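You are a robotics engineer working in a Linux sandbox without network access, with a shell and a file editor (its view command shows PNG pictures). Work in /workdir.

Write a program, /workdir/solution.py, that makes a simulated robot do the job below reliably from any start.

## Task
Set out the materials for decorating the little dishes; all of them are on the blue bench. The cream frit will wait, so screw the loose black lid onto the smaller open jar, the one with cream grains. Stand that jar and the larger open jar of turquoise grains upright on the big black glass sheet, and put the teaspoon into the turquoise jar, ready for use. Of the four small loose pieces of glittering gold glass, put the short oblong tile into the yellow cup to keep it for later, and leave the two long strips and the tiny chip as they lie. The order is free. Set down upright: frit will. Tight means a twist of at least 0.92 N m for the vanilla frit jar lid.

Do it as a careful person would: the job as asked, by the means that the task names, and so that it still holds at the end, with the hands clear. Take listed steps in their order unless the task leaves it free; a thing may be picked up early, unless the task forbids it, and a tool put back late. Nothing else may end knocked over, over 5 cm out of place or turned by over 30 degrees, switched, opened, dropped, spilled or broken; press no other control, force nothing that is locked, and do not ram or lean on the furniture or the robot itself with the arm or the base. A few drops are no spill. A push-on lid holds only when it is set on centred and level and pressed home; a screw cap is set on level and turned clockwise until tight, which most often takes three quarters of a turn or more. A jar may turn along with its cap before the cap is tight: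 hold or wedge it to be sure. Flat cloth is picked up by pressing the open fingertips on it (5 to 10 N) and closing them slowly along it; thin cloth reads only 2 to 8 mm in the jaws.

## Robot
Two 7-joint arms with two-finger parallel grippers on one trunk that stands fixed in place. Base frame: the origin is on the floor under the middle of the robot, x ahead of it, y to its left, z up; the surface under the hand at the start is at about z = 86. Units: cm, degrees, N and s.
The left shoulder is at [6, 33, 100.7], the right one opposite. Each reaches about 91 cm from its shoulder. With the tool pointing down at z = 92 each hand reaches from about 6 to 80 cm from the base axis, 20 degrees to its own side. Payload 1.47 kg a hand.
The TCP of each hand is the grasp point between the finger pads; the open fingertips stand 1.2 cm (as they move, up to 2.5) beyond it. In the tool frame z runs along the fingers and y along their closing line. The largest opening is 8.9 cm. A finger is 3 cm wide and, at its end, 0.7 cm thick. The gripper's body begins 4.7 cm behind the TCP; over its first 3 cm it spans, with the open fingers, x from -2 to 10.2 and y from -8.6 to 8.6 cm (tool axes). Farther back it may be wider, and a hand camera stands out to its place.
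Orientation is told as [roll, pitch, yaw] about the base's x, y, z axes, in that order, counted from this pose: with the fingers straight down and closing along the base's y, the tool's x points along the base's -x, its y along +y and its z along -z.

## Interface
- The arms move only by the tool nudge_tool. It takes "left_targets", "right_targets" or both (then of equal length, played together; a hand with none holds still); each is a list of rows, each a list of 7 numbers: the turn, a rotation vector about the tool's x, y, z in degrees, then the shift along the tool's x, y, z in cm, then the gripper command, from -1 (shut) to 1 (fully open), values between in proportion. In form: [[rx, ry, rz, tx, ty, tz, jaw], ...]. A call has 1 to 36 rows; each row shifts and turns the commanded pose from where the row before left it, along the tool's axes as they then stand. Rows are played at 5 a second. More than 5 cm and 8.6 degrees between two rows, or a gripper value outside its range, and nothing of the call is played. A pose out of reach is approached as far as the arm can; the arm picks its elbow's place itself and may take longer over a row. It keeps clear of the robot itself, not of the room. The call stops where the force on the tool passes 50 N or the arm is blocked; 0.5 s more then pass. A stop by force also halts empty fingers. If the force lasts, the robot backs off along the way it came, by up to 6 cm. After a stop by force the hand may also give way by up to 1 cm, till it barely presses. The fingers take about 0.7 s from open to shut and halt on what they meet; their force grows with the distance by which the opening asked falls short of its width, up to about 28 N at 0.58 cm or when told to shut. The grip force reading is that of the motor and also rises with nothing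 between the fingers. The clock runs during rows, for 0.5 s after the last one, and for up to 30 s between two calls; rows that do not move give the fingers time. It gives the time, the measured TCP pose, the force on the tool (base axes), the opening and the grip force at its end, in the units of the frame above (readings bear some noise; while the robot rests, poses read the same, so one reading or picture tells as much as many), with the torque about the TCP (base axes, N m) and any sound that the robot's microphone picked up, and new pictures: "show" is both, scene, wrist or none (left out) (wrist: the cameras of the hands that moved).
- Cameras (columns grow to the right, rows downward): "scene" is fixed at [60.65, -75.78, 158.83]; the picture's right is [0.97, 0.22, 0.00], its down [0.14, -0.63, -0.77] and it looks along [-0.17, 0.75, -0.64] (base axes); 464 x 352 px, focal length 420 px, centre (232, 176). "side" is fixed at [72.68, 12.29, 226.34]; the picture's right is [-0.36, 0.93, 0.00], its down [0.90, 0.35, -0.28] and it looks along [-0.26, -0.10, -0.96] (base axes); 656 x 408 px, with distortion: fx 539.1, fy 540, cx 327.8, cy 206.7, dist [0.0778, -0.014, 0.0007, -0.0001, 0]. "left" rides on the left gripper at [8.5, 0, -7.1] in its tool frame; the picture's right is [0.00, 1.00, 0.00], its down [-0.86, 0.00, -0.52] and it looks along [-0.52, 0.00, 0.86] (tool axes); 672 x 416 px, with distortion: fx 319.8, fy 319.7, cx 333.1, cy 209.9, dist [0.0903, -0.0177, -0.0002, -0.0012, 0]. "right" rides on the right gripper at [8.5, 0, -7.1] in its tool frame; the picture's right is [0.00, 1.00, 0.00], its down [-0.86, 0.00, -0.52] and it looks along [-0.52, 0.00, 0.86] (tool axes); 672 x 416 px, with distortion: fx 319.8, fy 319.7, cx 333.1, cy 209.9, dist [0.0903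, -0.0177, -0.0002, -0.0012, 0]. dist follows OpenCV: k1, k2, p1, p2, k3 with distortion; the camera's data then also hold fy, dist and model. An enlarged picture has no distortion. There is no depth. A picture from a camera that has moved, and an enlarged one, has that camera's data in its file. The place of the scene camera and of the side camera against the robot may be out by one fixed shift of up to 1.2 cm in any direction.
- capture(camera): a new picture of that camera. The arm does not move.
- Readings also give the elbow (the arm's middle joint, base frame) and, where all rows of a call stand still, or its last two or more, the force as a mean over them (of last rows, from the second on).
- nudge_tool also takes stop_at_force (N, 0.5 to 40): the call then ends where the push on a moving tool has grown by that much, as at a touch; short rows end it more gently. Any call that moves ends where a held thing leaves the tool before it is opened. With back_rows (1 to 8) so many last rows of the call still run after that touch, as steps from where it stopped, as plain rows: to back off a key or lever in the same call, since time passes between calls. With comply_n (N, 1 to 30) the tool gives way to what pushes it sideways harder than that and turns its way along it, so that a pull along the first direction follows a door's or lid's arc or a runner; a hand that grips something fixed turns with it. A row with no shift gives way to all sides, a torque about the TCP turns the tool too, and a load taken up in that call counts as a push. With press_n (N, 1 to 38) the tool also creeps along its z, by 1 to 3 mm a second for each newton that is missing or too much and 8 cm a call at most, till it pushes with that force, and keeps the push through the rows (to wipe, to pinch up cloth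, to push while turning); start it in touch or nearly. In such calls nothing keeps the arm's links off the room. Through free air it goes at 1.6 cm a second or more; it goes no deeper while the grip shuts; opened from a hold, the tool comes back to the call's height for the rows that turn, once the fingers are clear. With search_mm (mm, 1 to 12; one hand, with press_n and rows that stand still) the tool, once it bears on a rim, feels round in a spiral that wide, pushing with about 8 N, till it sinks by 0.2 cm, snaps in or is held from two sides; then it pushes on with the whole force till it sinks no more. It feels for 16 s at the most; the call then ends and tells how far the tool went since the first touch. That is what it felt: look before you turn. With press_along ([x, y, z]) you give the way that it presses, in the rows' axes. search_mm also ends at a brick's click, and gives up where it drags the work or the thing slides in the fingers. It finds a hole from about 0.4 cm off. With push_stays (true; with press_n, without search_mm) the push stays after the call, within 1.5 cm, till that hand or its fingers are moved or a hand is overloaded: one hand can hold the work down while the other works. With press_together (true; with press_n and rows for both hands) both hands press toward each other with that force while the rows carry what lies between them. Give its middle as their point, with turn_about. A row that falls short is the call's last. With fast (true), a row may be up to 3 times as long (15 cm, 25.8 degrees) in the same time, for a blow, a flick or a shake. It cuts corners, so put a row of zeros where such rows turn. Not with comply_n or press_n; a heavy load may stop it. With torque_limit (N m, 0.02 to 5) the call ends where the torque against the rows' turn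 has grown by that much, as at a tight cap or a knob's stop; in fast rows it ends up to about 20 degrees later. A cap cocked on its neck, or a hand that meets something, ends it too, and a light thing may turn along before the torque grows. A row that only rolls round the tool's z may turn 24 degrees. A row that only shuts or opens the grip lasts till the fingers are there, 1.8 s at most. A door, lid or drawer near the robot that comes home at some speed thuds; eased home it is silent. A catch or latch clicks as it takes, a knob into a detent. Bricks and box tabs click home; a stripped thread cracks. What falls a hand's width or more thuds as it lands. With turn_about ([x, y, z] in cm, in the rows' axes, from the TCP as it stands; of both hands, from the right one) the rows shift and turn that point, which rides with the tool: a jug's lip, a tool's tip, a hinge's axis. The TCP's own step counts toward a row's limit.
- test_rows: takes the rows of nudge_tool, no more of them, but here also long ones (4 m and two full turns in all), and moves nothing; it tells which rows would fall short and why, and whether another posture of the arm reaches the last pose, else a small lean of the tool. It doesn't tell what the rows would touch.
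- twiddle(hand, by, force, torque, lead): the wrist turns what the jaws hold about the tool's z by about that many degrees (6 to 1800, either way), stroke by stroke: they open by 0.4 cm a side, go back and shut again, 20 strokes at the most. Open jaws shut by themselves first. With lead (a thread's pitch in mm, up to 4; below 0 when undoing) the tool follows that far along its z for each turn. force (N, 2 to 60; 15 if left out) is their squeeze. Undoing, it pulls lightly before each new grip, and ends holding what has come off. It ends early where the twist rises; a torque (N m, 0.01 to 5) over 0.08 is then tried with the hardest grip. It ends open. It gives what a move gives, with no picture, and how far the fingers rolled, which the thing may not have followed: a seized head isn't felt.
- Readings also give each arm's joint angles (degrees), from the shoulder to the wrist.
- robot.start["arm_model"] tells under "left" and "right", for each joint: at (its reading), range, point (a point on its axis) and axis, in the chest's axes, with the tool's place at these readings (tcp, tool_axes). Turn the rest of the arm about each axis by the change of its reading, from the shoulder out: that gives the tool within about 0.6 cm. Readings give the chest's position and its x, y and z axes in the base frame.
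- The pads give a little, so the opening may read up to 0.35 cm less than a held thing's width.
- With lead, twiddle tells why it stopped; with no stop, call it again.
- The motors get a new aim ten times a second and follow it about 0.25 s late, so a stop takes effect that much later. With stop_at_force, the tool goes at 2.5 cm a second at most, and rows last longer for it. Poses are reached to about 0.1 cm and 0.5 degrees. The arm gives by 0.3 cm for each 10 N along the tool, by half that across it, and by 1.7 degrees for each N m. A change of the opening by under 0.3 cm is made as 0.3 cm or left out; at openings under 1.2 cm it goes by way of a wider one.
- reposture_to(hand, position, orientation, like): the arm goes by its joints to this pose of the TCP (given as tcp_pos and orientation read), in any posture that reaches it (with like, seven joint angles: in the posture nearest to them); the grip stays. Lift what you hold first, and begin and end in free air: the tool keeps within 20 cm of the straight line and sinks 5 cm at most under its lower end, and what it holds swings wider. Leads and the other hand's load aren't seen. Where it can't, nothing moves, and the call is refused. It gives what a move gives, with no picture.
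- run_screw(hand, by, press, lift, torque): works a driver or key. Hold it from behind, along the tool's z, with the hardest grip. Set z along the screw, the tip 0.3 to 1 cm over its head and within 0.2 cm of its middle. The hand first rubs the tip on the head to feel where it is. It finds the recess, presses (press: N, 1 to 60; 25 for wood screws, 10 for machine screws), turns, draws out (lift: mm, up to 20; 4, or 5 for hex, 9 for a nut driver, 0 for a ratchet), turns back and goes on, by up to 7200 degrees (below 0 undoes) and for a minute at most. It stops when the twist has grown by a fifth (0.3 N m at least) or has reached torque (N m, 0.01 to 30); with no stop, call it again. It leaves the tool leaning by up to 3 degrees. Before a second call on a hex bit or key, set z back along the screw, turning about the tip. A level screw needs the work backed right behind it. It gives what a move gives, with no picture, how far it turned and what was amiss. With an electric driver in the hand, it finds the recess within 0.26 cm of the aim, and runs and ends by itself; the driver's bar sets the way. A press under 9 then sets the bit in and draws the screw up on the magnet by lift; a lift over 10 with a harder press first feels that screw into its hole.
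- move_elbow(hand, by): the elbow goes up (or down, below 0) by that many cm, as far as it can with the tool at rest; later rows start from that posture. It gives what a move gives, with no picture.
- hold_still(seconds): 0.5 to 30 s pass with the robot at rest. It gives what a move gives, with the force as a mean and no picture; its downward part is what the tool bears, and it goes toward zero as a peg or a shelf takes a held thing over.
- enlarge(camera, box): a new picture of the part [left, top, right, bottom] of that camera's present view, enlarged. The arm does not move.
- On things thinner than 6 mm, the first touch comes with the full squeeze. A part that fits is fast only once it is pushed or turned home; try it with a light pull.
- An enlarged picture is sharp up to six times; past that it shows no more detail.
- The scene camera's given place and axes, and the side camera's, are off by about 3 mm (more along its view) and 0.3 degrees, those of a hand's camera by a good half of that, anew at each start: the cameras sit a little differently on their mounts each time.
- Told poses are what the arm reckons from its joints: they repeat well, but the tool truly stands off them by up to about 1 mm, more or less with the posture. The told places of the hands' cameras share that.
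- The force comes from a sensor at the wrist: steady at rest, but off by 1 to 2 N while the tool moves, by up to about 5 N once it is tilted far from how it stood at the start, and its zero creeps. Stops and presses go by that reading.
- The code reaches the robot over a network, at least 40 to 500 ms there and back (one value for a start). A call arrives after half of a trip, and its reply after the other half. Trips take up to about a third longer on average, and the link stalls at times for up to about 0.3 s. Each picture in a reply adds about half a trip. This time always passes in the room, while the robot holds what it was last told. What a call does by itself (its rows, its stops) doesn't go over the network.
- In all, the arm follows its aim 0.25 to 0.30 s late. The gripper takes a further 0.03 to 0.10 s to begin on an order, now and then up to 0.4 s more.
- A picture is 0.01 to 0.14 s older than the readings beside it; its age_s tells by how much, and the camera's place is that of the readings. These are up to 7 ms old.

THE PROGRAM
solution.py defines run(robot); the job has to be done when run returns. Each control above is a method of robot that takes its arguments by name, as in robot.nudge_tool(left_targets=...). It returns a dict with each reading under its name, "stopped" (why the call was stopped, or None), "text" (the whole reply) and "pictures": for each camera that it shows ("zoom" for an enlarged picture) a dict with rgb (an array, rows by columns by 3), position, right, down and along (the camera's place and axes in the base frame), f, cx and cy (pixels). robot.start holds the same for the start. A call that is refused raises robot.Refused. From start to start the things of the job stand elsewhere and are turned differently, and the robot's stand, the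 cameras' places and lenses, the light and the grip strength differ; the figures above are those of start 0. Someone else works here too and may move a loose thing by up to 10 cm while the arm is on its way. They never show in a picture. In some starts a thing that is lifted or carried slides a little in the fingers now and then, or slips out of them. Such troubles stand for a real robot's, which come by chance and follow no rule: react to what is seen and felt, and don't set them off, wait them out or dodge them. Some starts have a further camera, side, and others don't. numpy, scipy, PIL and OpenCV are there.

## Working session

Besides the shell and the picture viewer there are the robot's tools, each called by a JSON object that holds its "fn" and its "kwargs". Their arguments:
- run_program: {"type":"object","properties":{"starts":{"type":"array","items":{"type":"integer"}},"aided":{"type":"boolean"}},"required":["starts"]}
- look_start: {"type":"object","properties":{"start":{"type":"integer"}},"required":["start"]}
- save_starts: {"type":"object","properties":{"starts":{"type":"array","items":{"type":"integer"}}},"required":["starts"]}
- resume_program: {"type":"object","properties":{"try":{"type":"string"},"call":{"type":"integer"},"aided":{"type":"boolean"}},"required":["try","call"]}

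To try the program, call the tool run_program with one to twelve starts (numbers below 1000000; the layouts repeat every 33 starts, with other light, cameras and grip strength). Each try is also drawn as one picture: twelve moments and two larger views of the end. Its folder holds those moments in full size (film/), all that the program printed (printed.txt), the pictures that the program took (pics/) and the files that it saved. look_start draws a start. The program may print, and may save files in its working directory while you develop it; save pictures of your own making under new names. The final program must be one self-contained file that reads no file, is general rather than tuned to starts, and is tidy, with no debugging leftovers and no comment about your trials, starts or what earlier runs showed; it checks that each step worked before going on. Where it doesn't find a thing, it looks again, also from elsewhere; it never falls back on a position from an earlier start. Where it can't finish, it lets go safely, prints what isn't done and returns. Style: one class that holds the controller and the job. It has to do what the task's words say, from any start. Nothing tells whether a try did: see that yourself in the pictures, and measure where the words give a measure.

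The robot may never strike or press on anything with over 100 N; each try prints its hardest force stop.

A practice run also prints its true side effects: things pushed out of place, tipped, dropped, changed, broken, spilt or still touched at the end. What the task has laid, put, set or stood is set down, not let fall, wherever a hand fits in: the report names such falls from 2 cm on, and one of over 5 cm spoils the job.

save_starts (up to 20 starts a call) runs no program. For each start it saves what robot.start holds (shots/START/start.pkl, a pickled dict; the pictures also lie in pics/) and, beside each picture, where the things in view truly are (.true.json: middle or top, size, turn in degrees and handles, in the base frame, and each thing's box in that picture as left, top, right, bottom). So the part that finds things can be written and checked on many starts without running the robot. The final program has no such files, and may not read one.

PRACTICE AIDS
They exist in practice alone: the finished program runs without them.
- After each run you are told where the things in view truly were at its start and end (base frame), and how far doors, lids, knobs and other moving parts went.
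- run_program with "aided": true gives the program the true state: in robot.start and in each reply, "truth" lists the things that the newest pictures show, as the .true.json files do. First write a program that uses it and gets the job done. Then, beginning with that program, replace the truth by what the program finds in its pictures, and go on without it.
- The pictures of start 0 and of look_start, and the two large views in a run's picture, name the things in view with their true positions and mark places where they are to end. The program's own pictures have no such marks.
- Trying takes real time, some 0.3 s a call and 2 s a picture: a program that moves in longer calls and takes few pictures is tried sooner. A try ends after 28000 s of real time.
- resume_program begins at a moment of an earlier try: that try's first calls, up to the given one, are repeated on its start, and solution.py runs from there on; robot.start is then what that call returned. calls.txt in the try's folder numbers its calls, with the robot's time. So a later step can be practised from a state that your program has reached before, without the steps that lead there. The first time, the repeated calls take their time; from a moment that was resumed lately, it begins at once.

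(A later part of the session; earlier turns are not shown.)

```bash
cd /workdir && cat src/d_job.py; cat dev/trace.py dev/build.sh dev/sub.py dev/pk.py dev/lg.sh dev/st.py
```

```text
    # ---------------------------------------------------------------- finding

    def look(self, hand):
        return self.develop(hand, self.robot.capture(camera=hand)["pictures"][hand])

    def note(self, views, reach=None):
        """Update the places of the loose things that these views show well; give the names of those."""
        seen = set()
        for name in sorted(self.loose - {held["name"] for held in self.held.values() if held}):
            area = WORK_AREA
            if reach is not None:
                if name not in self.things or name == "tile" or apart(self.things[name]["place"], reach) > 26:
                    continue
                area = around(self.things[name]["place"], 11)
            sightings = [found for view in views if (found := self.find(view, name, area)) and found["score"] > 0.55]
            if sightings:
                self.things[name] = max(sightings, key=lambda found: found["score"])
                seen.add(name)
        return seen

    def surveys(self, hand):
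        """Look over the bench from one viewpoint after another, giving each view and what it showed."""
        for viewpoint in VIEWPOINTS:
            self.to_viewpoint(hand, viewpoint)
            view = self.look(hand)
            yield view, self.note([view])

    def search(self, hand, name):
        if not any(name in seen for _, seen in self.surveys(hand)):
            raise RuntimeError(f"the {name} is nowhere to be seen")
        return self.things[name]

    def sight(self, hand, name, heading, height, stand_off):
        """Look at a thing from close above the place where it was; give where it is, or None if it has gone."""
        place = self.things[name]["place"]
        pose = stance(hand, at(place, BENCH + height) - stand_off * unit(heading), heading)
        while self.room(hand, [pose]) < 1.0:
            pose = raised(pose, 1.0)
        self.fly(hand, in_reach(hand, pose))
        view = self.look(hand)
        self.note([view], reach=place)
        found = self.find(view, name, around(place, 12))
        if found is None or found["score"] < (0.8 if name == "tile" else 0.5):
            self.things.pop(name)
            return None
        self.things[name] = found
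        return dict(found, view=view, axes=self.pose(hand)[1][:2, :2]) if apart(found["place"], place) < 1.2 else None

    def locate(self, hand, name, heading_for, height, twice=False, stand_off=0.0):
        """Hover at a thing until a picture confirms its place, ending at the heading that heading_for(thing) gives.

        Looking twice, from opposite sides, also measures the error of the hand's camera.
        """
        for _ in range(6):
            thing = self.things.get(name) or self.search(hand, name)
            heading = heading_for(thing)
            first = None
            if twice:
                turn = wrap(heading - outward(hand, thing["place"]))
                opposite = heading - np.copysign(min(180, abs(turn) + WRIST_RANGE), turn)
                first = self.sight(hand, name, opposite, height, stand_off)
                if first is None:
                    continue
                heading = heading_for(first) if "heading" in first else heading
            found = self.sight(hand, name, heading, height, stand_off)
            if found is None or ("heading" in found and abs(wrap(heading_for(found) - heading)) > 8):
                continue
            if first:
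                change = found["axes"] - first["axes"]
                if abs(np.linalg.det(change)) < 2:
                    continue
                error = np.linalg.solve(change, found["place"] - first["place"])
                self.camera_error[hand] = self.camera_error.get(hand, 0) + error
                found["shift"] = found["axes"] @ error
                self.things[name]["place"] = found["place"] = found["place"] - found["shift"]
            return found
        raise RuntimeError(f"the place of the {name} could not be confirmed")

    def upright_choices(self, hand, positions):
        """For each heading that the wrist allows at all these positions, the stances with the fingers down."""
        headings = outward(hand, positions[0]) + np.arange(-150, 151, 10)
        return [[np.array([*position, heading, 0.0]) for position in positions] for heading in headings
                if all(abs(heading - outward(hand, position)) <= WRIST_RANGE for position in positions)]

    def free_spots(self, hand, name, ground):
        """Places on the bare sheet or bench where a jar can stand, with the margin that each leaves."""
        for view, _ in self.surveys(hand):
            places, reach = self.bare_ground(view, ground)
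            margin = reach - ROUND[name]["radius"]
            for x, y, radius, top in self.obstacles((name,)):
                gap = np.hypot(*(places - [x, y]).T) - radius - ROUND[name]["radius"]
                margin = np.minimum(margin, gap - (4.0 if top > BENCH + 8 else 0.5))
            if margin.max(initial=0) > 0.8:
                return places[margin > 0.8], margin[margin > 0.8]
        raise RuntimeError(f"no free place for the {name} jar was seen")

    # ---------------------------------------------------------------- the job

    def take_turn(self, hand):
        self.park("left" if hand == "right" else "right")

    def tile_is_kept(self, hand):
        cup = self.locate(hand, "cup", lambda _: self.now(hand)[3], 16.0, stand_off=6.5)
        if self.shows_tile_in(cup):
            self.loose.discard("tile")
        return "tile" not in self.loose

    def keep_tile(self, hand="left"):
        """Put the gold tile into the yellow cup."""
        self.take_turn(hand)
        self.set_jaws(hand, TILE_WIDTH + 0.55)
        if not {"tile", "cup"} <= self.things.keys() and self.tile_is_kept(hand):
            return

        def along_tile(tile):
            choices = [[stance(hand, at(tile["place"], BENCH + 2.8), tile["heading"] + turn)] for turn in (0, 180)]
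            choices = [poses for poses in choices if abs(poses[0][3] - outward(hand, poses[0])) < WRIST_RANGE]
            return self.roomiest(hand, choices, liked=outward(hand, tile["place"]) + 60)[0][3]

        def over_cup(cup):
            return self.roomiest(hand, self.upright_choices(hand, [at(cup["place"], BENCH + 4.0)]), ignored=("cup",))[0][3]

        tile = self.locate(hand, "tile", along_tile, 11.0, twice=True)
        heading = along_tile(tile)
        along = self.clear_of_gold(tile, heading, self.width(hand))
        pose = stance(hand, at(tile["place"], BENCH + 2.8) + along * unit(heading), heading)
        self.need_room(hand, pose, "tile")
        self.move(hand, raised(pose, 1.2), step=1.0)
        self.rest(hand, 3)
        if (self.touch_down(hand, 2.3) or 99) > pose[2] + 0.2:
            raise RuntimeError("the fingers did not get down beside the tile")
        self.grasp(hand, "tile", TILE_WIDTH, box_points((-along - 1.4, -along + 1.4, -0.9, 0.9, 2.2, 2.5)), TILE_WIDTH - 0.3)
        self.move(hand, raised(self.now(hand), 1.5), step=0.6)
        self.skim(hand, "cup", 11.0)
        cup = self.locate(hand, "cup", over_cup, 9.5, stand_off=4.0)
        heading = self.now(hand)[3]
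        pose = stance(hand, at(cup["place"], BENCH + 4.1) + 0.2 * along * unit(heading), heading)
        self.need_room(hand, pose, "cup")
        self.move(hand, raised(pose, 4.9), step=1.5)
        if self.touch_down(hand, 4.9, force=2.0, step=0.4):
            if self.now(hand)[2] > pose[2] + 0.4:
                raise RuntimeError("the tile did not get down into the cup")
            self.move(hand, raised(self.now(hand), 0.3))
        self.release(hand, 0.4)
        self.things.pop("tile")
        self.move(hand, raised(self.now(hand), 1.0), step=0.5)
        self.set_jaws(hand, 1.3)
        self.withdraw(hand)
        if not self.tile_is_kept(hand):
            raise RuntimeError("the tile is not seen in the cup")

    def take_round(self, hand, name, spot=None, liked=None, twice=False):
        """Take a lid or a jar from above, at a heading that also suits the spot where it is to go."""
        shape = ROUND[name]
        height, width = shape["grip"]
        opening = min(width + 1.8, OPEN)

        def heading_for(thing):
            positions = [at(place, BENCH + height) for place in (thing["place"], spot) if place is not None]
            return self.roomiest(hand, self.upright_choices(hand, positions), opening, (name,), liked)[0][3]

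        self.set_jaws(hand, opening)
        thing = self.locate(hand, name, heading_for, shape["circle"][1] + 10, twice or hand not in self.camera_error)
        pose = stance(hand, at(thing["place"], self.foot_height(name) + height), self.now(hand)[3])
        self.need_room(hand, pose, name)
        self.move(hand, raised(pose, 2.6), step=1.0)
        self.move(hand, pose, step=0.4, stop_at_force=4.0)
        outline = [shape["radius"] * unit(angle) + z * UP for angle in range(0, 360, 20)
                   for z in np.linspace(height - shape["height"], height, 4)]
        self.grasp(hand, name, width, outline)
        position, axes = self.pose(hand)
        return (at(thing["place"], position[2]) - position) @ axes[:, 0]

    def carry(self, hand, name, spot):
        """Take a jar, carry it low around whatever is in the way, and set it down upright."""
        self.take_round(hand, name, spot)
        lifted = raised(self.now(hand), 1.8)
        self.move(hand, lifted, step=0.6)
        self.fly(hand, np.array([*spot, *lifted[2:]]), swerves=(0, 4, -4, 8, -8, 12, -12, 16, -16), step=0.6, stop_at_force=6.0)
        if self.touch_down(hand, 2.6, force=4.0) is None:
            raise RuntimeError(f"the {name} jar did not come to stand")
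        self.things[name]["place"] = self.pose(hand)[0][:2]
        self.release(hand, 1.8)

    def stand_jar(self, hand, name):
        """Stand a jar on the bare black sheet, toward the hand's own side, and see that it is there."""
        self.take_turn(hand)
        places, margins = self.free_spots(hand, name, "sheet")
        spot = places[np.argmin(places[:, 0] - 0.5 * SIDE[hand] * places[:, 1] - 4 * np.minimum(margins, 1.7))]
        self.carry(hand, name, spot)
        heading = self.now(hand)[3]
        jar = self.locate(hand, name, lambda _: heading, ROUND[name]["circle"][1] + 10)
        if apart(jar["place"], spot) > 0.8:
            raise RuntimeError(f"the {name} jar does not stand where it was set")

    def stand_turquoise(self):
        self.stand_jar("right", "turquoise")

    def stand_vanilla(self):
        self.stand_jar("left", "closed")

    def put_spoon(self, hand="right"):
        """Take the spoon by its handle with a leaning hand, tip it bowl down and stand it in the turquoise jar."""
        self.take_turn(hand)
        self.set_jaws(hand, 2.8)
        spoon = self.locate(hand, "spoon", lambda spoon: spoon["heading"], 14.0, twice=hand not in self.camera_error)
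        axes, along = aim(spoon["heading"], 30), unit(spoon["heading"])
        position = at(spoon["place"], BENCH) - 3.6 * along - axes @ [-1.5, 0, tip_reach(2.8)]
        pose = stance(hand, position, spoon["heading"], 30)
        self.need_room(hand, pose, "spoon")
        self.move(hand, raised(pose, 6.0), raised(pose, 1.5), step=1.5)
        if (self.touch_down(hand, 2.2) or 99) > pose[2] + 0.6:
            raise RuntimeError("the fingers did not get down beside the spoon")
        outline = [(at(spoon["place"], BENCH + 1.0) + reach * along - self.pose(hand)[0]) @ axes for reach in np.linspace(-7, 7, 8)]
        self.grasp(hand, "spoon", 0.8, outline)
        self.move(hand, raised(self.now(hand), 2.0), step=0.6)
        self.skim(hand, "turquoise", 14.0)

        def dipped(jar, heading, height):
            return stance(hand, at(jar["place"], BENCH + height) - aim(heading, -50) @ outline[-1], heading, -50)

        def beside_jar(jar):
            choices = [[dipped(jar, outward(hand, jar["place"]) + turn, 2.0)] for turn in (-130, -110, -90, 90, 110, 130)]
            return self.roomiest(hand, choices, ignored=("turquoise",))[0][3]

        jar = self.locate(hand, "turquoise", beside_jar, 19.5)
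        if not self.on_sheet(jar["place"], ROUND["turquoise"]["radius"] - 0.5):
            self.done.discard(self.stand_turquoise)
            raise RuntimeError("the turquoise jar is no longer on the sheet")
        heading = self.now(hand)[3]
        self.need_room(hand, dipped(jar, heading, 2.0), "turquoise")
        self.fly(hand, dipped(jar, heading, 13.0), step=2.5)
        self.touch_down(hand, 8.0, force=2.0, step=0.5) or self.touch_down(hand, 4.6, force=2.0, step=0.2)
        if self.now(hand)[2] > dipped(jar, heading, 4.5)[2]:
            raise RuntimeError("the spoon did not get down into the jar")
        self.release(hand, 0.8)
        self.loose.discard("spoon")
        self.things.pop("spoon")
        pose = self.now(hand)
        self.move(hand, pose - np.array([*8 * aim(*pose[3:])[:, 2], 0, 0]), step=1.0)
        self.withdraw(hand)
        jar = self.locate(hand, "turquoise", lambda _: heading, 24.0)
        if self.find(jar["view"], "spoon", around(jar["place"], 15)):
            self.loose.add("spoon")
            raise RuntimeError("the spoon lies beside the jar")

    def start_lid(self, hand="left"):
        """Set the lid on the jar of cream grains and run it down its thread."""
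        self.take_turn(hand)
        jar = self.things.get("vanilla") or self.search(hand, "vanilla")
        off_centre = self.take_round(hand, "lid", liked=outward(hand, jar["place"]) + 150, twice=True)
        self.move(hand, raised(self.now(hand), 1.5), step=0.6)
        self.skim(hand, "vanilla", 12.0)
        jar = self.locate(hand, "vanilla", lambda jar: outward(hand, jar["place"]) + 150, 12.7, stand_off=5.0)
        heading = self.now(hand)[3]
        seated = stance(hand, at(jar["place"], self.foot_height("vanilla") + 10.2) - off_centre * unit(heading), heading)
        self.need_room(hand, seated, "vanilla")
        self.seat_lid(hand, seated)
        self.held[hand] = None
        self.loose = self.loose - {"lid", "vanilla"} | {"closed"}
        self.things.pop("lid")
        self.things["closed"] = self.things.pop("vanilla")
        start = raised(self.now(hand), -0.1)
        centre = start[:3] + off_centre * unit(heading)
        turns = [np.array([*(centre - off_centre * unit(heading - turn) - UP * THREAD_PITCH * turn / 450), heading - turn, 0])
                 for turn in np.arange(0, 263, 7.5)]
        clear = list(itertools.takewhile(lambda pose: self.room(hand, [pose], ignored=("closed",)) > 0.5, turns))
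        self.play(hand, clear, torque_limit=0.3)
        self.release(hand)

    def seat_lid(self, hand, seated):
        """Lower the lid over the neck; where it rides on the rim, lift it and shift it toward the side that bears."""
        self.move(hand, raised(seated, 2.5), raised(seated, 1.5), step=1.0)
        for shift in np.linspace(0.14, 0.07, 12):
            self.rest(hand, 3)
            idle = self.wrench(hand)
            height = self.touch_down(hand, 2.2, step=0.1)
            if height is None:
                raise RuntimeError("the lid met no jar")
            if height < seated[2] + 0.5:
                return
            self.play(hand, [raised(self.now(hand), -0.2)] * 3)
            force, moment = self.wrench(hand) - idle
            if force[2] > 1.5:
                toward = np.array([-moment[1], moment[0]])
                seated[:2] = self.pose(hand)[0][:2] + shift * toward / max(np.linalg.norm(toward), 0.02)
                self.move(hand, raised(self.now(hand), 0.5), raised(seated, self.now(hand)[2] + 0.5 - seated[2]), step=0.5)
        raise RuntimeError("the lid would not go over the neck")

    def holding_stances(self, place):
        """The stances in which the right hand comes from the side to hold a jar; None if there is no room."""
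        choices = [[stance("right", at(place, BENCH + HOLDING_HEIGHT) - back * unit(heading), heading, HOLDING_LEAN)
                    for back in (5.0, 0.0)] for heading in (90, 100, 80, 110, 70) if heading > 70 or place[0] > 38]
        return next((poses for poses in choices if self.room("right", poses, OPEN, ("closed",)) > 1.2), None)

    def tighten_lid(self, hand="left", holder="right"):
        """Hold the jar with one hand and turn the lid tight with the other."""
        self.take_turn(hand)
        jar = self.locate(hand, "closed", lambda _: self.now(hand)[3], 19.4)
        if self.holding_stances(jar["place"]) is None:
            places, _ = self.free_spots(hand, "closed", "bench")
            places = sorted((place for place in places[::7] if 30 < place[0] < 52 and abs(place[1]) < 25),
                            key=lambda place: apart(place, jar["place"]))
            spot = next((place for place in places if self.holding_stances(place + [1, 0]) is not None), None)
            if spot is None:
                raise RuntimeError("there is no room to hold the jar")
            self.carry(hand, "closed", spot)
            jar = self.locate(hand, "closed", lambda _: self.now(hand)[3], 19.4)
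        back, around_jar = self.holding_stances(jar["place"])
        self.park(hand)
        self.set_jaws(holder, OPEN)
        self.reposture(holder, raised(back, BENCH + 31 - back[2]), HOLDING_POSTURE)
        self.move(holder, raised(back, 3.0), step=1.8)
        self.move(holder, back, around_jar, step=0.5, stop_at_force=5.0)
        self.set_jaws(holder, 0.0)
        self.rest(holder, 1)
        if abs(self.width(holder) - 2 * ROUND["closed"]["radius"]) > 0.45:
            raise RuntimeError("the holding hand missed the jar")
        heading = min(around_jar[3] + 25, outward(hand, jar["place"]) + WRIST_RANGE)
        self.set_jaws(hand, 7.9)
        self.fly(hand, stance(hand, at(jar["place"], BENCH + 19.4), heading))
        lid = self.fit_circle(self.look(hand), "closed", at(jar["place"], self.foot_height("closed") + 9.4), least=0.35)
        if lid is None:
            raise RuntimeError("the lid is not seen on the held jar")
        self.things["closed"]["place"] = lid["place"]
        pose = stance(hand, at(lid["place"], self.foot_height("closed") + ROUND["closed"]["grip"][0]), heading)
        self.move(hand, raised(pose, 2.6), step=1.0)
        self.move(hand, pose, step=0.5, stop_at_force=4.0)
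        twist = self.twist_tight(hand, pose, heading - around_jar[3] + 35)
        self.withdraw(hand)
        self.park(hand)
        self.withdraw(holder)
        if twist < TIGHT + 0.05:
            raise RuntimeError(f"the lid took a twist of only {twist:.2f} N m")

    def twist_tight(self, hand, pose, stroke):
        """Turn the lid clockwise, stroke by stroke and ever less at a time; give the greatest twist that it took."""
        greatest = 0.0
        for _ in range(8):
            self.move(hand, pose, step=0.5)
            idle = self.wrench(hand)[1, 2]
            self.set_jaws(hand, 0.0)
            if abs(self.width(hand) - ROUND["closed"]["grip"][1]) > 0.45:
                raise RuntimeError("the fingers missed the lid")
            turned, stalls = 0.0, 0
            while turned < stroke and greatest < AIMED_TWIST and stalls < 3:
                turned += np.clip((AIMED_TWIST + 0.05 - greatest) / 0.065, 2.5, 15.0)
                end = pose - np.array([0, 0, 0, min(turned, stroke), 0])
                if self.play(hand, between(self.now(hand), end, 1.0, 3.0) + [end]):
                    raise RuntimeError("the hand was stopped while turning the lid")
                twist = self.wrench(hand)[1, 2] - idle
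                stalls = stalls + 1 if 0.6 < twist < greatest + 0.02 else 0
                greatest = max(greatest, twist)
            self.release(hand)
            if greatest >= AIMED_TWIST or (stalls and greatest > TIGHT + 0.05):
                break
        return greatest

    def run(self):
        steps = [(self.keep_tile, None, "the tile is not in the cup"),
                 (self.stand_turquoise, None, "the turquoise jar is not on the sheet"),
                 (self.put_spoon, self.stand_turquoise, "the spoon is not in the turquoise jar"),
                 (self.start_lid, None, "the lid is not on its jar"),
                 (self.tighten_lid, self.start_lid, "the lid is not tight"),
                 (self.stand_vanilla, self.tighten_lid, "the cream jar is not on the sheet")]
        self.note([self.develop(hand, self.robot.start["pictures"][hand]) for hand in SIDE])
        for _ in range(2):
            for step, needed, _ in steps:
                for _ in range(3):
                    if step in self.done or (needed and needed not in self.done):
                        break
                    try:
                        step()
                        self.done.add(step)
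                    except (RuntimeError, self.robot.Refused) as trouble:
                        print(f"Setback in {step.__name__}: {trouble}")
                        self.free_hands()
        self.free_hands()
        undone = [words for step, _, words in steps if step not in self.done]
        print("Not done: " + "; ".join(undone) + "." if undone else "The job is done.")


def run(robot):
    FritSetter(robot).run()


# ---- development tracing
LIMIT = 4
SHORT={'frit cup':'cup','vanilla frit jar lid':'lid','turquoise frit jar':'tur','vanilla frit jar':'van','teaspoon':'spn','dichroic glass tile':'tile'}
class Traced:
    def __init__(s, robot):
        s.r = robot; s.start = robot.start; s.Refused = robot.Refused; s.f = open('log.txt', 'w'); s.n = 0; s.job = None; s.views = 0
    def log(s, *a):
        print(*a, file=s.f, flush=True)
    def __getattr__(s, name):
        def call(**kw):
            import sys
            fr = sys._getframe(1); chain = []
            while fr and fr.f_code.co_name != 'run':
                chain.append(fr.f_code.co_name); fr = fr.f_back
            try: rep = getattr(s.r, name)(**kw)
            except s.Refused as e:
                s.log('REFUSED', name, e); raise
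            s.n += 1
            where = '>'.join([c for c in chain[::-1] if c not in ('play','move','rest','look','stand_jar') and c[0] != '<'][-3:])
            if 'clock' in rep:
                h = kw.get('hand') or ('left' if 'left_targets' in kw else 'right')
                s.log(f"{s.n} {rep['clock']} {where} {h[0]} n{len(kw.get(h+'_targets',[]))} p={rep[h+'_tcp_pos']} o={rep[h+'_orientation']} F={rep[h+'_wrist_force']} M={rep[h+'_moment']} w={rep[h+'_gripper_width']} g={rep[h+'_grasp_force']} q7={rep[h+'_joint angles'][6]:.0f} {('STOP '+str(rep['stopped'])[:90]) if rep['stopped'] else ''}".replace(', ', ','))
                for ln in rep['text'].split('\n'):
                    if not ln.startswith(('left_', 'right_', 'chest', 'clock', 'left joints', 'right joints', 'stopped in')) and 'mean' not in ln: s.log('     |', ln[:200])
            else:
                s.log(s.n, where, name, kw, ' '.join(f"{SHORT[t['name']]}{t['centre']}/{t['yaw']:.0f}/{t['tilt']}".replace(', ', ',') for t in rep.get('truth', []) if t['name'] in SHORT))
            return rep
        return call


def run(robot):
    import pickle
    t = Traced(robot); job = FritSetter(t)
    find = job.find
    def logged(view, name, area=WORK_AREA):
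        f = find(view, name, area)
        t.log('        find', name, f and {k: np.round(v, 2).tolist() for k, v in f.items()}); return f
    job.find = logged
    develop = job.develop
    def kept(hand, picture):
        pickle.dump(dict(pic=picture, hand=hand, rep={k: v for k, v in job.reading.items() if k not in ('pictures', 'truth')}, held=job.held, err=job.camera_error, bench=job.bench_colour), open(f'v{t.n:03d}_{hand}.pkl', 'wb'))
        return develop(hand, picture)
    job.develop = kept
    free = job.free_hands; count = []
    def freed():
        t.log('FREE HANDS'); free(); count.append(1)
        if len(count) > LIMIT: raise SystemExit
    job.free_hands = freed
    try: job.run()
    except SystemExit: print("aborted")
    finally: t.log('camera error', job.camera_error)
#!/bin/bash
cd /workdir
cat src/a_head.py src/b_motion.py src/c_vision.py src/d_job.py > solution.py
[ "$1" = dev ] && cat dev/trace.py >> solution.py
[ -n "$2" ] && cat $2 >> solution.py
python3 -c "import ast;ast.parse(open('solution.py').read())" && wc -l solution.py
def sub(f,a,b):
    f='/workdir/'+f; s=open(f).read(); assert s.count(a)==1,(f,a,s.count(a)); open(f,'w').write(s.replace(a,b))
A,B,C,D='src/a_head.py','src/b_motion.py','src/c_vision.py','src/d_job.py'
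def block(f, start, end, new):
    f='/workdir/'+f; s=open(f).read(); a=s.index(start); b=s.index(end, a); open(f,'w').write(s[:a]+new+s[b:])
import pickle, sys, numpy as np, cv2
sys.path.insert(0,'/workdir')
import importlib.util
def module():
    import types
    m=types.ModuleType('sol')
    src=''.join(open('/workdir/src/'+f).read() for f in ('a_head.py','b_motion.py','c_vision.py','d_job.py'))
    exec(compile(src,'sol','exec'),m.__dict__); return m
S=module()
class R: pass
def view(f, err=True):
    d=pickle.load(open(f,'rb')); r=R(); r.start=d['rep']; j=S.FritSetter(r)
    j.bench_colour=d['bench']; j.held=d['held']
    if err: j.camera_error=d['err']
    return j, j.develop(d['hand'], d['pic']), d
#!/bin/bash
# lg.sh run from to [findname]
awk -v a=$2 -v b=$3 -v f="${4:-NONE}" '/^[0-9]+ /{n=$1} n>=a && n<=b { if ($1=="find") { if ($2 ~ f) print } else print }' /workdir/runs/$1/log.txt | sed -e 's/stopped in row \([0-9]*\) ([a-z]* hand): /r\1 /' -e 's/the force on the tool changed.*/touch/' -e "s/capture {'camera': '[a-z]*'}/CAP/" -e 's/locate>sight/L>s/' | cut -c1-${W:-215}
import sys,glob,re
for d in sorted(sum((glob.glob(f'/workdir/runs/{a}*') for a in sys.argv[1:]),[])):
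    print('==',d.split('/')[-1], '|', open(d+'/printed.txt').read().strip().replace('\n',' | ')[-900:])
    try: L=open(d+'/log.txt').read().split('\n')
    except: continue
    seat=sum('seat_lid>touch_down' in l for l in L)
    tw=[float(re.search(r'M=\[[^,]*,[^,]*,([^\]]*)\]',l).group(1)) for l in L if 'twist_tight l' in l]
    print('     seat tries',seat,' twists',tw[-12:])
```

```bash
cd /workdir && python3 dev/st.py 015; ls runs/015_start5 | head -50; ls runs/015_start5/pics | head
```

```text
== 015_start0 | The job is done.
     seat tries 1  twists [0.07, 0.07, 0.05, 0.16, 0.0, 0.97, 1.04, 0.75, 0.76, 1.07, 1.19]
== 015_start12 | Setback in keep_tile: the tile slipped out of the fingers | Setback in put_spoon: the spoon slipped out of the fingers | Setback in put_spoon: there is no room for the right hand at the spoon | Setback in put_spoon: there is no room for the right hand at the spoon | Setback in put_spoon: there is no room for the right hand at the spoon | aborted
     seat tries 3  twists [0.04, 0.05, 0.02, 0.04, -0.01, 0.03, 0.82, 1.12, 1.25]
== 015_start16 | Setback in keep_tile: the place of the cup could not be confirmed | Setback in keep_tile: the place of the cup could not be confirmed | Setback in keep_tile: the place of the cup could not be confirmed | Setback in put_spoon: the spoon slipped out of the fingers | Setback in keep_tile: the place of the tile could not be confirmed | While freeing the left hand: the left hand fell short of its aim | aborted
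     seat tries 2  twists [0.03, 0.03, 0.04, 0.03, -0.01, 0.03, 0.46, 1.08, 1.22]
== 015_start27 | The job is done.
     seat tries 1  twists [0.06, 0.04, 0.07, 0.0, 0.06, 0.07, 0.06, 0.69, 0.01, 0.99, 1.08, 1.21]
== 015_start3 | Setback in keep_tile: the tile slipped out of the fingers | Setback in keep_tile: the place of the cup could not be confirmed | Setback in keep_tile: the left hand fell short of its aim | Setback in put_spoon: the spoon lies beside the jar | Setback in put_spoon: the spoon is nowhere to be seen | aborted
     seat tries 0  twists []
== 015_start31 | The job is done.
     seat tries 1  twists [0.06, 0.04, 0.03, 0.0, 0.06, 0.05, 0.06, 0.0, 0.06, 0.53, 1.13, 1.17]
== 015_start4 | Setback in tighten_lid: the left hand fell short of its aim | While freeing the right hand: it found no way there; nothing moved | The job is done.
     seat tries 1  twists [0.06, 0.05, -0.01, -0.01, 0.06, 0.48, 0.85, -0.01, 0.99, 1.13, 1.28, 1.71]
== 015_start5 | Setback in keep_tile: the tile slipped out of the fingers | Setback in put_spoon: the fingers missed the spoon | Setback in tighten_lid: the closed is nowhere to be seen | Setback in tighten_lid: the closed is nowhere to be seen | Setback in tighten_lid: the closed is nowhere to be seen | aborted
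     seat tries 1  twists []
== 015_start6 | The job is done.
     seat tries 1  twists [0.07, 0.07, 0.06, 0.0, 0.06, 0.5, 1.17]
== 015_start7 | Setback in keep_tile: the place of the cup could not be confirmed | Setback in keep_tile: the place of the cup could not be confirmed | Setback in keep_tile: the place of the cup could not be confirmed | Setback in tighten_lid: it found no way there; nothing moved | Setback in tighten_lid: it found no way there; nothing moved | aborted
     seat tries 1  twists []
== 015_start8 | Setback in keep_tile: the tile is not seen in the cup | Setback in keep_tile: the place of the tile could not be confirmed | Setback in keep_tile: the place of the tile could not be confirmed | Setback in keep_tile: the place of the tile could not be confirmed | aborted
     seat tries 2  twists [0.07, 0.05, 0.05, 0.07, 0.01, 0.07, 0.06, 0.62, 0.65, 0.01, 1.05, 1.19]
== 015_start9 | Setback in keep_tile: the place of the cup could not be confirmed | Setback in keep_tile: the place of the cup could not be confirmed | Setback in keep_tile: the place of the cup could not be confirmed | Setback in tighten_lid: the left hand fell short of its aim | Setback in keep_tile: the place of the tile could not be confirmed | aborted
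     seat tries 1  twists [0.05, 0.08, 0.04, 0.06, 0.01, 0.05, 0.44, 1.11, 1.26, 1.27]
calls.txt
film
film.png
log.txt
pics
printed.txt
solution.py
v000_left.pkl
v000_right.pkl
v005_left.pkl
v007_left.pkl
v019_left.pkl
v021_left.pkl
v024_left.pkl
v027_left.pkl
v029_left.pkl
v031_left.pkl
v040_left.pkl
v048_left.pkl
v052_right.pkl
v055_right.pkl
v057_right.pkl
v068_right.pkl
v072_right.pkl
v082_right.pkl
v084_right.pkl
v092_right.pkl
v100_right.pkl
v105_left.pkl
v107_left.pkl
v115_left.pkl
v123_left.pkl
v125_left.pkl
v127_left.pkl
v129_left.pkl
v131_left.pkl
v134_left.pkl
v136_left.pkl
v138_left.pkl
v140_left.pkl
v143_left.pkl
v145_left.pkl
v147_left.pkl
v149_left.pkl
000_left.json
000_left.png
000_right.json
000_right.png
000_scene.json
000_scene.png
000_side.json
000_side.png
007_left.json
007_left.png
```

```bash
cd /workdir && grep -n "FREE HANDS\|REFUSED" runs/015_start{3,4,7,9}/log.txt | cut -c1-260; nproc; free -g | head -2
```

```text
runs/015_start3/log.txt:117:FREE HANDS
runs/015_start3/log.txt:231:FREE HANDS
runs/015_start3/log.txt:326:FREE HANDS
runs/015_start3/log.txt:392:FREE HANDS
runs/015_start3/log.txt:427:FREE HANDS
runs/015_start4/log.txt:191:FREE HANDS
runs/015_start4/log.txt:196:REFUSED reposture_to it found no way there; nothing moved
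runs/015_start4/log.txt:252:FREE HANDS
runs/015_start7/log.txt:113:FREE HANDS
runs/015_start7/log.txt:195:FREE HANDS
runs/015_start7/log.txt:275:FREE HANDS
runs/015_start7/log.txt:375:REFUSED reposture_to it found no way there; nothing moved
runs/015_start7/log.txt:376:FREE HANDS
runs/015_start7/log.txt:382:REFUSED reposture_to it found no way there; nothing moved
runs/015_start7/log.txt:383:FREE HANDS
runs/015_start9/log.txt:114:FREE HANDS
runs/015_start9/log.txt:196:FREE HANDS
runs/015_start9/log.txt:276:FREE HANDS
runs/015_start9/log.txt:402:FREE HANDS
runs/015_start9/log.txt:531:FREE HANDS
2
               total        used        free      shared  buff/cache   available
Mem:               3           0           3           0           0           3
```

```bash
cd /workdir && sed -n 165,200p runs/015_start4/log.txt | cut -c1-260; echo ......; sed -n 375,403p runs/015_start9/log.txt | cut -c1-260; echo .....; sed -n 360,383p runs/015_start7/log.txt | cut -c1-260
```

```text
100 255.9 tighten_lid>set_jaws l n2 p=[38.11,49.99,120.12] o=[0.0,-0.2,-45.4] F=[-0.3,0.1,0.1] M=[-0.01,-0.04,-0.01] w=7.85 g=0.1 q7=126 
101 260.6 tighten_lid>fly l n20 p=[40.88,-13.71,105.33] o=[-0.1,0.1,-73.4] F=[0.3,-0.3,0.5] M=[0.05,0.04,-0.01] w=7.85 g=0.1 q7=151 
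102 tighten_lid capture {'camera': 'left'} tile[38.7,39.0,86.5]/-126/0 cup[39.2,39.7,88.8]/-19/0 van[41.2,-13.8,90.5]/-134/0 tur[58.9,-19.6,91.8]/44/0 spn[58.6,-17.8,95.0]/-74/72 lid[41.2,-13.8,94.7]/9/0
103 263.2 tighten_lid l n9 p=[40.95,-13.72,98.23] o=[-0.1,0.1,-73.4] F=[0.2,-0.1,0.2] M=[0.01,0.04,-0.01] w=7.85 g=0.1 q7=149 
104 265.2 tighten_lid l n7 p=[40.99,-13.75,95.7] o=[-0.1,0.1,-73.4] F=[0.3,0.0,0.2] M=[0.01,0.04,0.0] w=7.85 g=0.0 q7=149 
105 266.6 tighten_lid>twist_tight>set_jaws l n2 p=[41.07,-13.7,95.75] o=[0.2,0.0,-73.3] F=[2.1,1.6,2.7] M=[0.07,0.04,-0.04] w=6.6 g=27.5 q7=150 
106 268.5 tighten_lid>twist_tight l n6 p=[41.08,-13.7,95.74] o=[0.2,0.0,-88.2] F=[2.9,0.0,1.3] M=[0.06,-0.06,0.02] w=6.6 g=28.2 q7=136 
107 270.3 tighten_lid>twist_tight l n6 p=[41.08,-13.68,95.72] o=[0.2,0.0,-103.3] F=[4.7,-0.4,0.7] M=[0.03,-0.09,0.07] w=6.6 g=27.9 q7=121 
108 272.1 tighten_lid>twist_tight l n6 p=[41.11,-13.69,95.7] o=[0.2,0.1,-118.3] F=[3.6,0.5,1.4] M=[0.08,0.06,0.06] w=6.6 g=28.1 q7=106 
109 273.5 tighten_lid>twist_tight l n4 p=[41.11,-13.67,95.7] o=[0.3,0.1,-125.1] F=[5.0,-0.5,0.5] M=[-0.02,-0.04,0.05] w=6.6 g=27.4 q7=99 
110 275.6 twist_tight>release>set_jaws l n2 p=[41.14,-13.67,95.7] o=[0.2,0.1,-125.0] F=[0.1,0.1,0.3] M=[0.0,0.02,-0.01] w=7.79 g=0.1 q7=99 
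111 277.8 tighten_lid>twist_tight l n8 p=[40.9,-13.8,95.71] o=[0.2,0.0,-73.2] F=[0.0,-0.1,0.5] M=[0.02,0.0,-0.01] w=7.79 g=0.1 q7=148 
112 279.2 tighten_lid>twist_tight>set_jaws l n2 p=[41.08,-13.73,95.81] o=[0.4,-0.1,-73.3] F=[2.7,0.3,2.0] M=[0.01,-0.11,-0.02] w=6.6 g=27.7 q7=148 
113 281.0 tighten_lid>twist_tight l n6 p=[41.08,-13.74,95.79] o=[0.4,0.0,-88.2] F=[2.3,1.2,2.9] M=[-0.1,-0.1,-0.01] w=6.6 g=28.3 q7=134 
114 282.8 tighten_lid>twist_tight l n6 p=[41.07,-13.73,95.77] o=[0.5,-0.1,-103.2] F=[3.8,0.0,2.3] M=[0.04,-0.06,0.06] w=6.6 g=27.6 q7=120 
115 284.6 tighten_lid>twist_tight l n6 p=[41.13,-13.74,95.76] o=[0.4,-0.1,-117.3] F=[4.5,-0.8,1.5] M=[0.06,-0.1,0.48] w=6.6 g=27.5 q7=106 
116 286.1 tighten_lid>twist_tight l n4 p=[41.18,-13.77,95.74] o=[0.4,0.2,-123.6] F=[3.9,-0.8,2.1] M=[-0.14,-0.04,0.85] w=6.6 g=27.0 q7=101 
117 287.7 twist_tight>release>set_jaws l n2 p=[41.2,-13.77,95.74] o=[0.4,0.1,-123.8] F=[0.1,-0.2,0.1] M=[0.03,0.02,-0.01] w=7.79 g=0.0 q7=100 
118 289.9 tighten_lid>twist_tight l n8 p=[40.95,-13.74,95.67] o=[0.0,0.1,-73.3] F=[-0.1,0.3,0.7] M=[-0.04,-0.01,-0.01] w=7.79 g=0.0 q7=148 
119 291.7 tighten_lid>twist_tight>set_jaws l n2 p=[41.09,-13.7,95.75] o=[0.2,0.0,-73.2] F=[3.5,-0.2,1.9] M=[0.14,-0.17,0.0] w=6.63 g=27.8 q7=148 
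120 292.9 tighten_lid>twist_tight l n3 p=[41.1,-13.72,95.75] o=[0.3,-0.1,-76.6] F=[2.8,-1.3,2.3] M=[0.07,0.04,0.99] w=6.63 g=27.6 q7=145 
121 294.1 tighten_lid>twist_tight l n3 p=[41.09,-13.72,95.75] o=[0.4,-0.2,-79.6] F=[4.1,-1.6,2.1] M=[0.04,0.06,1.13] w=6.63 g=27.9 q7=142 
122 295.1 tighten_lid>twist_tight l n2 p=[41.11,-13.73,95.75] o=[0.3,-0.2,-81.9] F=[3.5,-1.6,1.6] M=[0.07,-0.05,1.28] w=6.63 g=27.9 q7=140 
123 297.0 twist_tight>release>set_jaws l n2 p=[41.14,-13.73,95.74] o=[0.3,-0.2,-80.6] F=[0.1,-0.1,0.1] M=[0.02,0.01,-0.01] w=7.85 g=0.0 q7=141 
     | left hand out of reach, approached as far as the arm can: row 1 (row 1: the arm can't take that pose from this posture; short by 0.0 cm and 4.0 degrees)
124 299.0 tighten_lid>withdraw l n7 p=[40.92,-13.68,106.96] o=[0.3,-0.2,-80.6] F=[-0.3,0.2,0.3] M=[-0.02,-0.05,0.0] w=7.85 g=0.1 q7=142 
FREE HANDS
125 300.0 freed>free_hands>withdraw l n2 p=[40.89,-13.72,108.97] o=[-0.2,-0.2,-80.6] F=[-0.3,0.2,0.2] M=[-0.01,-0.04,-0.01] w=7.85 g=0.1 q7=142 
126 301.2 withdraw>release>set_jaws r n2 p=[41.18,-13.92,91.39] o=[-0.4,84.8,-90.4] F=[-1.1,0.7,0.3] M=[-0.14,0.05,-0.11] w=8.42 g=0.1 q7=-156 
127 302.4 free_hands>withdraw>set_jaws r n2 p=[41.18,-13.92,91.39] o=[-0.4,84.8,-90.4] F=[-1.1,0.7,0.2] M=[-0.12,0.05,-0.1] w=8.88 g=0.1 q7=-156 
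128 306.1 freed>free_hands>withdraw r n15 p=[41.06,-18.76,117.02] o=[-0.7,84.8,-90.7] F=[-0.9,0.7,0.2] M=[-0.11,0.04,-0.07] w=8.88 g=0.0 q7=-115 
REFUSED reposture_to it found no way there; nothing moved
129 314.0 park>to_viewpoint>fly r n36 p=[38.49,-45.47,119.6] o=[-0.1,12.4,77.3] F=[0.3,0.5,-0.4] M=[-0.09,0.04,-0.02] w=8.88 g=0.0 q7=50 
130 316.0 park>to_viewpoint>fly r n7 p=[38.1,-49.95,120.01] o=[-0.1,-0.1,45.1] F=[-0.1,0.8,-0.3] M=[-0.12,0.0,0.0] w=8.88 g=0.1 q7=75 
131 317.2 locate>sight>fly l n3 p=[41.07,-13.78,105.37] o=[-0.2,-0.2,-80.6] F=[0.2,-0.3,0.5] M=[0.05,0.03,-0.01] w=7.85 g=0.1 q7=142 
132 tighten_lid>locate>sight capture {'camera': 'left'} tile[38.7,39.0,86.5]/-126/0 cup[39.2,39.7,88.8]/-19/0 van[41.2,-13.9,90.5]/-135/0 tur[58.9,-19.6,91.8]/44/0 spn[58.5,-17.9,94.9]/-71/71 lid[41.2,-13.9,94.6]/-98/0
......
162 370.9 park>to_viewpoint>fly l n5 p=[38.13,49.91,119.68] o=[0.0,0.0,-45.5] F=[0.0,-0.3,-0.1] M=[0.04,0.0,-0.01] w=7.87 g=0.0 q7=64 
163 372.5 tighten_lid>set_jaws r n2 p=[37.98,-49.98,119.98] o=[-0.1,-0.1,45.0] F=[-0.5,0.2,0.0] M=[-0.02,-0.06,-0.01] w=8.89 g=0.0 q7=113 
164 377.6 tighten_lid>reposture r n0 p=[30.48,-4.07,116.98] o=[-0.6,84.7,-90.5] F=[0.3,-0.3,-0.5] M=[0.06,0.02,0.06] w=8.89 g=0.1 q7=-108 
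165 381.0 tighten_lid r n14 p=[30.48,-3.96,94.41] o=[1.1,85.1,-88.9] F=[0.0,-0.2,0.0] M=[0.0,0.01,0.0] w=8.89 g=0.1 q7=-154 
166 385.2 tighten_lid r n18 p=[30.48,1.06,91.37] o=[1.1,85.0,-88.9] F=[0.3,-0.2,-0.1] M=[0.0,0.01,0.06] w=8.89 g=0.1 q7=-161 
167 386.6 tighten_lid>set_jaws r n2 p=[30.5,1.05,91.37] o=[0.3,85.0,-89.7] F=[0.5,-0.1,-0.1] M=[0.03,0.01,0.06] w=7.3 g=28.0 q7=-161 
168 387.4 tighten_lid r n1 p=[30.5,1.05,91.38] o=[0.4,85.0,-89.6] F=[0.6,0.2,-0.2] M=[0.05,0.03,0.05] w=7.3 g=28.5 q7=-161 
169 388.3 tighten_lid>set_jaws l n2 p=[38.13,49.89,119.69] o=[0.0,0.0,-45.6] F=[0.3,0.2,0.0] M=[-0.02,0.06,0.01] w=7.87 g=0.1 q7=64 
170 392.1 tighten_lid>fly l n16 p=[30.33,0.9,105.14] o=[0.2,0.1,-72.9] F=[-0.1,-0.2,-0.1] M=[0.04,0.01,0.0] w=7.87 g=0.1 q7=96 
171 tighten_lid capture {'camera': 'left'} tile[51.7,25.5,86.5]/-117/0 cup[52.1,26.1,88.8]/-70/0 van[30.5,1.0,90.5]/-23/0 tur[58.9,-13.7,91.8]/38/0 spn[58.1,-11.8,95.2]/-71/73 lid[30.5,1.0,94.7]/4/0
172 394.6 tighten_lid l n9 p=[30.47,0.9,98.02] o=[0.2,0.1,-72.9] F=[0.1,-0.1,-0.2] M=[0.02,0.05,0.01] w=7.87 g=0.1 q7=98 
173 396.6 tighten_lid l n7 p=[30.42,0.87,95.41] o=[0.2,0.1,-72.9] F=[0.1,-0.1,0.0] M=[0.02,0.03,0.01] w=7.87 g=0.1 q7=99 
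174 398.2 tighten_lid>twist_tight>set_jaws l n2 p=[30.48,0.93,95.48] o=[0.4,0.1,-72.8] F=[2.8,0.0,2.4] M=[0.07,-0.16,0.0] w=6.57 g=27.7 q7=99 
175 400.0 tighten_lid>twist_tight l n6 p=[30.48,0.93,95.46] o=[0.5,0.1,-87.7] F=[2.9,-0.3,0.5] M=[0.0,-0.09,0.05] w=6.57 g=27.2 q7=84 
176 401.8 tighten_lid>twist_tight l n6 p=[30.46,0.94,95.45] o=[0.5,0.0,-102.8] F=[2.9,-0.3,0.0] M=[0.02,-0.04,0.08] w=6.57 g=27.3 q7=69 
177 403.8 tighten_lid>twist_tight l n7 p=[30.46,0.94,95.43] o=[0.5,0.0,-117.9] F=[2.5,-0.1,-0.1] M=[0.02,-0.03,0.04] w=6.57 g=28.1 q7=54 
178 405.1 tighten_lid>twist_tight l n4 p=[30.48,0.94,95.44] o=[0.5,0.0,-125.3] F=[0.6,-0.2,0.0] M=[0.03,0.03,0.06] w=6.57 g=27.7 q7=47 
179 406.3 twist_tight>release>set_jaws l n2 p=[30.46,0.9,95.43] o=[0.2,0.4,-125.4] F=[0.1,-0.2,-0.2] M=[0.03,0.02,0.01] w=7.75 g=0.0 q7=47 
180 408.5 tighten_lid>twist_tight l n8 p=[30.43,0.91,95.45] o=[0.2,0.1,-73.2] F=[0.0,-0.1,0.0] M=[0.04,0.02,0.01] w=7.75 g=0.2 q7=99 
181 409.8 tighten_lid>twist_tight>set_jaws l n2 p=[30.47,0.96,95.49] o=[0.4,0.1,-72.9] F=[2.9,0.5,2.4] M=[0.01,-0.14,0.03] w=6.57 g=27.8 q7=99 
182 411.6 tighten_lid>twist_tight l n6 p=[30.5,0.94,95.48] o=[0.3,0.1,-87.8] F=[1.6,0.2,0.1] M=[0.04,-0.09,0.05] w=6.57 g=27.6 q7=84 
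183 413.4 tighten_lid>twist_tight l n6 p=[30.49,0.93,95.47] o=[0.4,0.1,-102.0] F=[3.0,-0.3,-0.1] M=[-0.12,-0.21,0.44] w=6.57 g=27.7 q7=70 
184 415.0 tighten_lid>twist_tight l n5 p=[30.49,0.96,95.46] o=[0.4,0.0,-112.8] F=[3.9,-2.1,-0.2] M=[-0.05,-0.19,1.11] w=6.57 g=27.8 q7=59 
185 415.9 tighten_lid>twist_tight l n2 p=[30.49,0.97,95.45] o=[0.6,0.0,-115.0] F=[2.5,-1.8,0.3] M=[0.04,0.04,1.26] w=6.57 g=27.7 q7=57 
186 417.7 twist_tight>release>set_jaws l n2 p=[30.54,0.92,95.45] o=[0.6,0.0,-113.8] F=[0.3,0.2,0.0] M=[-0.01,0.06,0.0] w=7.75 g=0.2 q7=58 
     | left hand out of reach, approached as far as the arm can: row 1 (row 1: joint 2 at its end (1 is at the shoulder); short by 0.0 cm and 3.0 degrees)
187 419.7 tighten_lid>withdraw l n7 p=[30.34,0.98,106.72] o=[0.6,0.0,-113.8] F=[-0.1,-0.2,-0.3] M=[0.04,0.0,0.0] w=7.75 g=0.0 q7=56 
FREE HANDS
188 420.7 freed>free_hands>withdraw l n2 p=[30.34,0.95,108.7] o=[0.1,-0.2,-113.8] F=[0.2,-0.1,0.0] M=[0.02,0.05,0.0] w=7.75 g=0.0 q7=56 
.....
        find vanilla {'place': [29.37, 20.51], 'score': 0.77, 'grown': 0.08}
        find vanilla {'place': [29.37, 20.51], 'score': 0.77, 'grown': 0.08}
151 384.6 start_lid>seat_lid l n8 p=[29.35,20.4,97.77] o=[0.1,-0.2,-57.8] F=[0.2,0.1,0.3] M=[-0.01,0.04,0.0] w=6.67 g=28.4 q7=104 
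152 385.9 start_lid>seat_lid l n3 p=[29.35,20.39,97.78] o=[0.0,-0.2,-57.8] F=[0.2,0.0,0.2] M=[0.0,0.03,0.0] w=6.67 g=27.5 q7=104 
153 390.2 start_lid>seat_lid>touch_down l n23 p=[29.38,20.41,96.29] o=[0.0,-0.1,-57.8] F=[0.4,0.5,0.9] M=[-0.06,0.07,-0.01] w=6.67 g=28.2 q7=103 STOP stopped in row 18 (left hand): the force on the tool changed by as much as was asked; the 
154 398.2 start_lid l n36 p=[29.46,20.46,96.12] o=[-0.3,-0.2,39.2] F=[1.8,0.6,7.5] M=[-0.16,0.07,0.04] w=6.67 g=27.6 q7=-146 
155 400.0 start_lid>release>set_jaws l n2 p=[29.46,20.46,96.12] o=[-0.3,-0.1,39.1] F=[0.1,0.3,0.4] M=[-0.04,0.02,-0.01] w=7.88 g=0.0 q7=-146 
156 401.2 park>to_viewpoint>fly r n2 p=[38.01,-50.02,120.01] o=[0.0,-0.2,45.1] F=[0.0,0.0,0.3] M=[0.0,0.01,-0.01] w=1.68 g=0.1 q7=121 
157 402.9 locate>sight>fly l n5 p=[29.32,20.5,105.3] o=[0.0,0.0,39.5] F=[0.3,0.5,0.5] M=[-0.08,0.05,-0.01] w=7.88 g=0.0 q7=-145 
158 tighten_lid>locate>sight capture {'camera': 'left'} tile[59.8,28.6,86.5]/-124/0 cup[59.8,29.0,88.8]/-64/0 van[29.3,20.4,90.5]/121/0 tur[58.8,-9.9,91.8]/65/0 spn[60.0,-11.3,94.6]/139/76 lid[29.3,20.4,94.7]/1/0
        find closed {'place': [29.43, 20.28], 'score': 0.74, 'grown': 0.03}
        find closed {'place': [29.43, 20.28], 'score': 0.74, 'grown': 0.03}
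159 411.4 park>to_viewpoint>fly l n36 p=[38.0,49.12,119.34] o=[-0.1,0.3,-52.7] F=[0.1,0.4,0.7] M=[-0.05,0.03,-0.01] w=7.88 g=0.1 q7=52 
160 412.5 park>to_viewpoint>fly l n2 p=[38.19,49.92,119.73] o=[0.0,0.3,-45.3] F=[0.2,0.3,0.6] M=[-0.05,0.05,-0.01] w=7.88 g=0.0 q7=59 
161 414.3 tighten_lid>set_jaws r n2 p=[38.01,-50.01,120.01] o=[0.0,-0.2,45.1] F=[-0.1,0.2,0.3] M=[-0.02,-0.01,0.0] w=8.89 g=0.0 q7=121 
REFUSED reposture_to it found no way there; nothing moved
FREE HANDS
162 417.6 locate>sight>fly l n11 p=[29.38,20.27,105.07] o=[0.0,0.3,-45.3] F=[0.5,0.5,0.3] M=[-0.07,0.08,-0.01] w=7.88 g=0.0 q7=77 
163 tighten_lid>locate>sight capture {'camera': 'left'} tile[59.8,28.6,86.5]/-124/0 cup[59.8,29.0,88.8]/-64/0 van[29.3,20.4,90.5]/121/0 tur[58.8,-9.9,91.8]/65/0 spn[60.0,-11.3,94.6]/139/76 lid[29.3,20.4,94.7]/1/0
        find closed {'place': [29.48, 20.24], 'score': 0.88, 'grown': 0.01}
        find closed {'place': [29.48, 20.24], 'score': 0.88, 'grown': 0.01}
164 421.1 park>to_viewpoint>fly l n11 p=[38.2,49.94,119.78] o=[0.0,0.2,-45.3] F=[0.1,0.4,0.7] M=[-0.05,0.01,0.01] w=7.88 g=0.1 q7=62 
REFUSED reposture_to it found no way there; nothing moved
FREE HANDS
```

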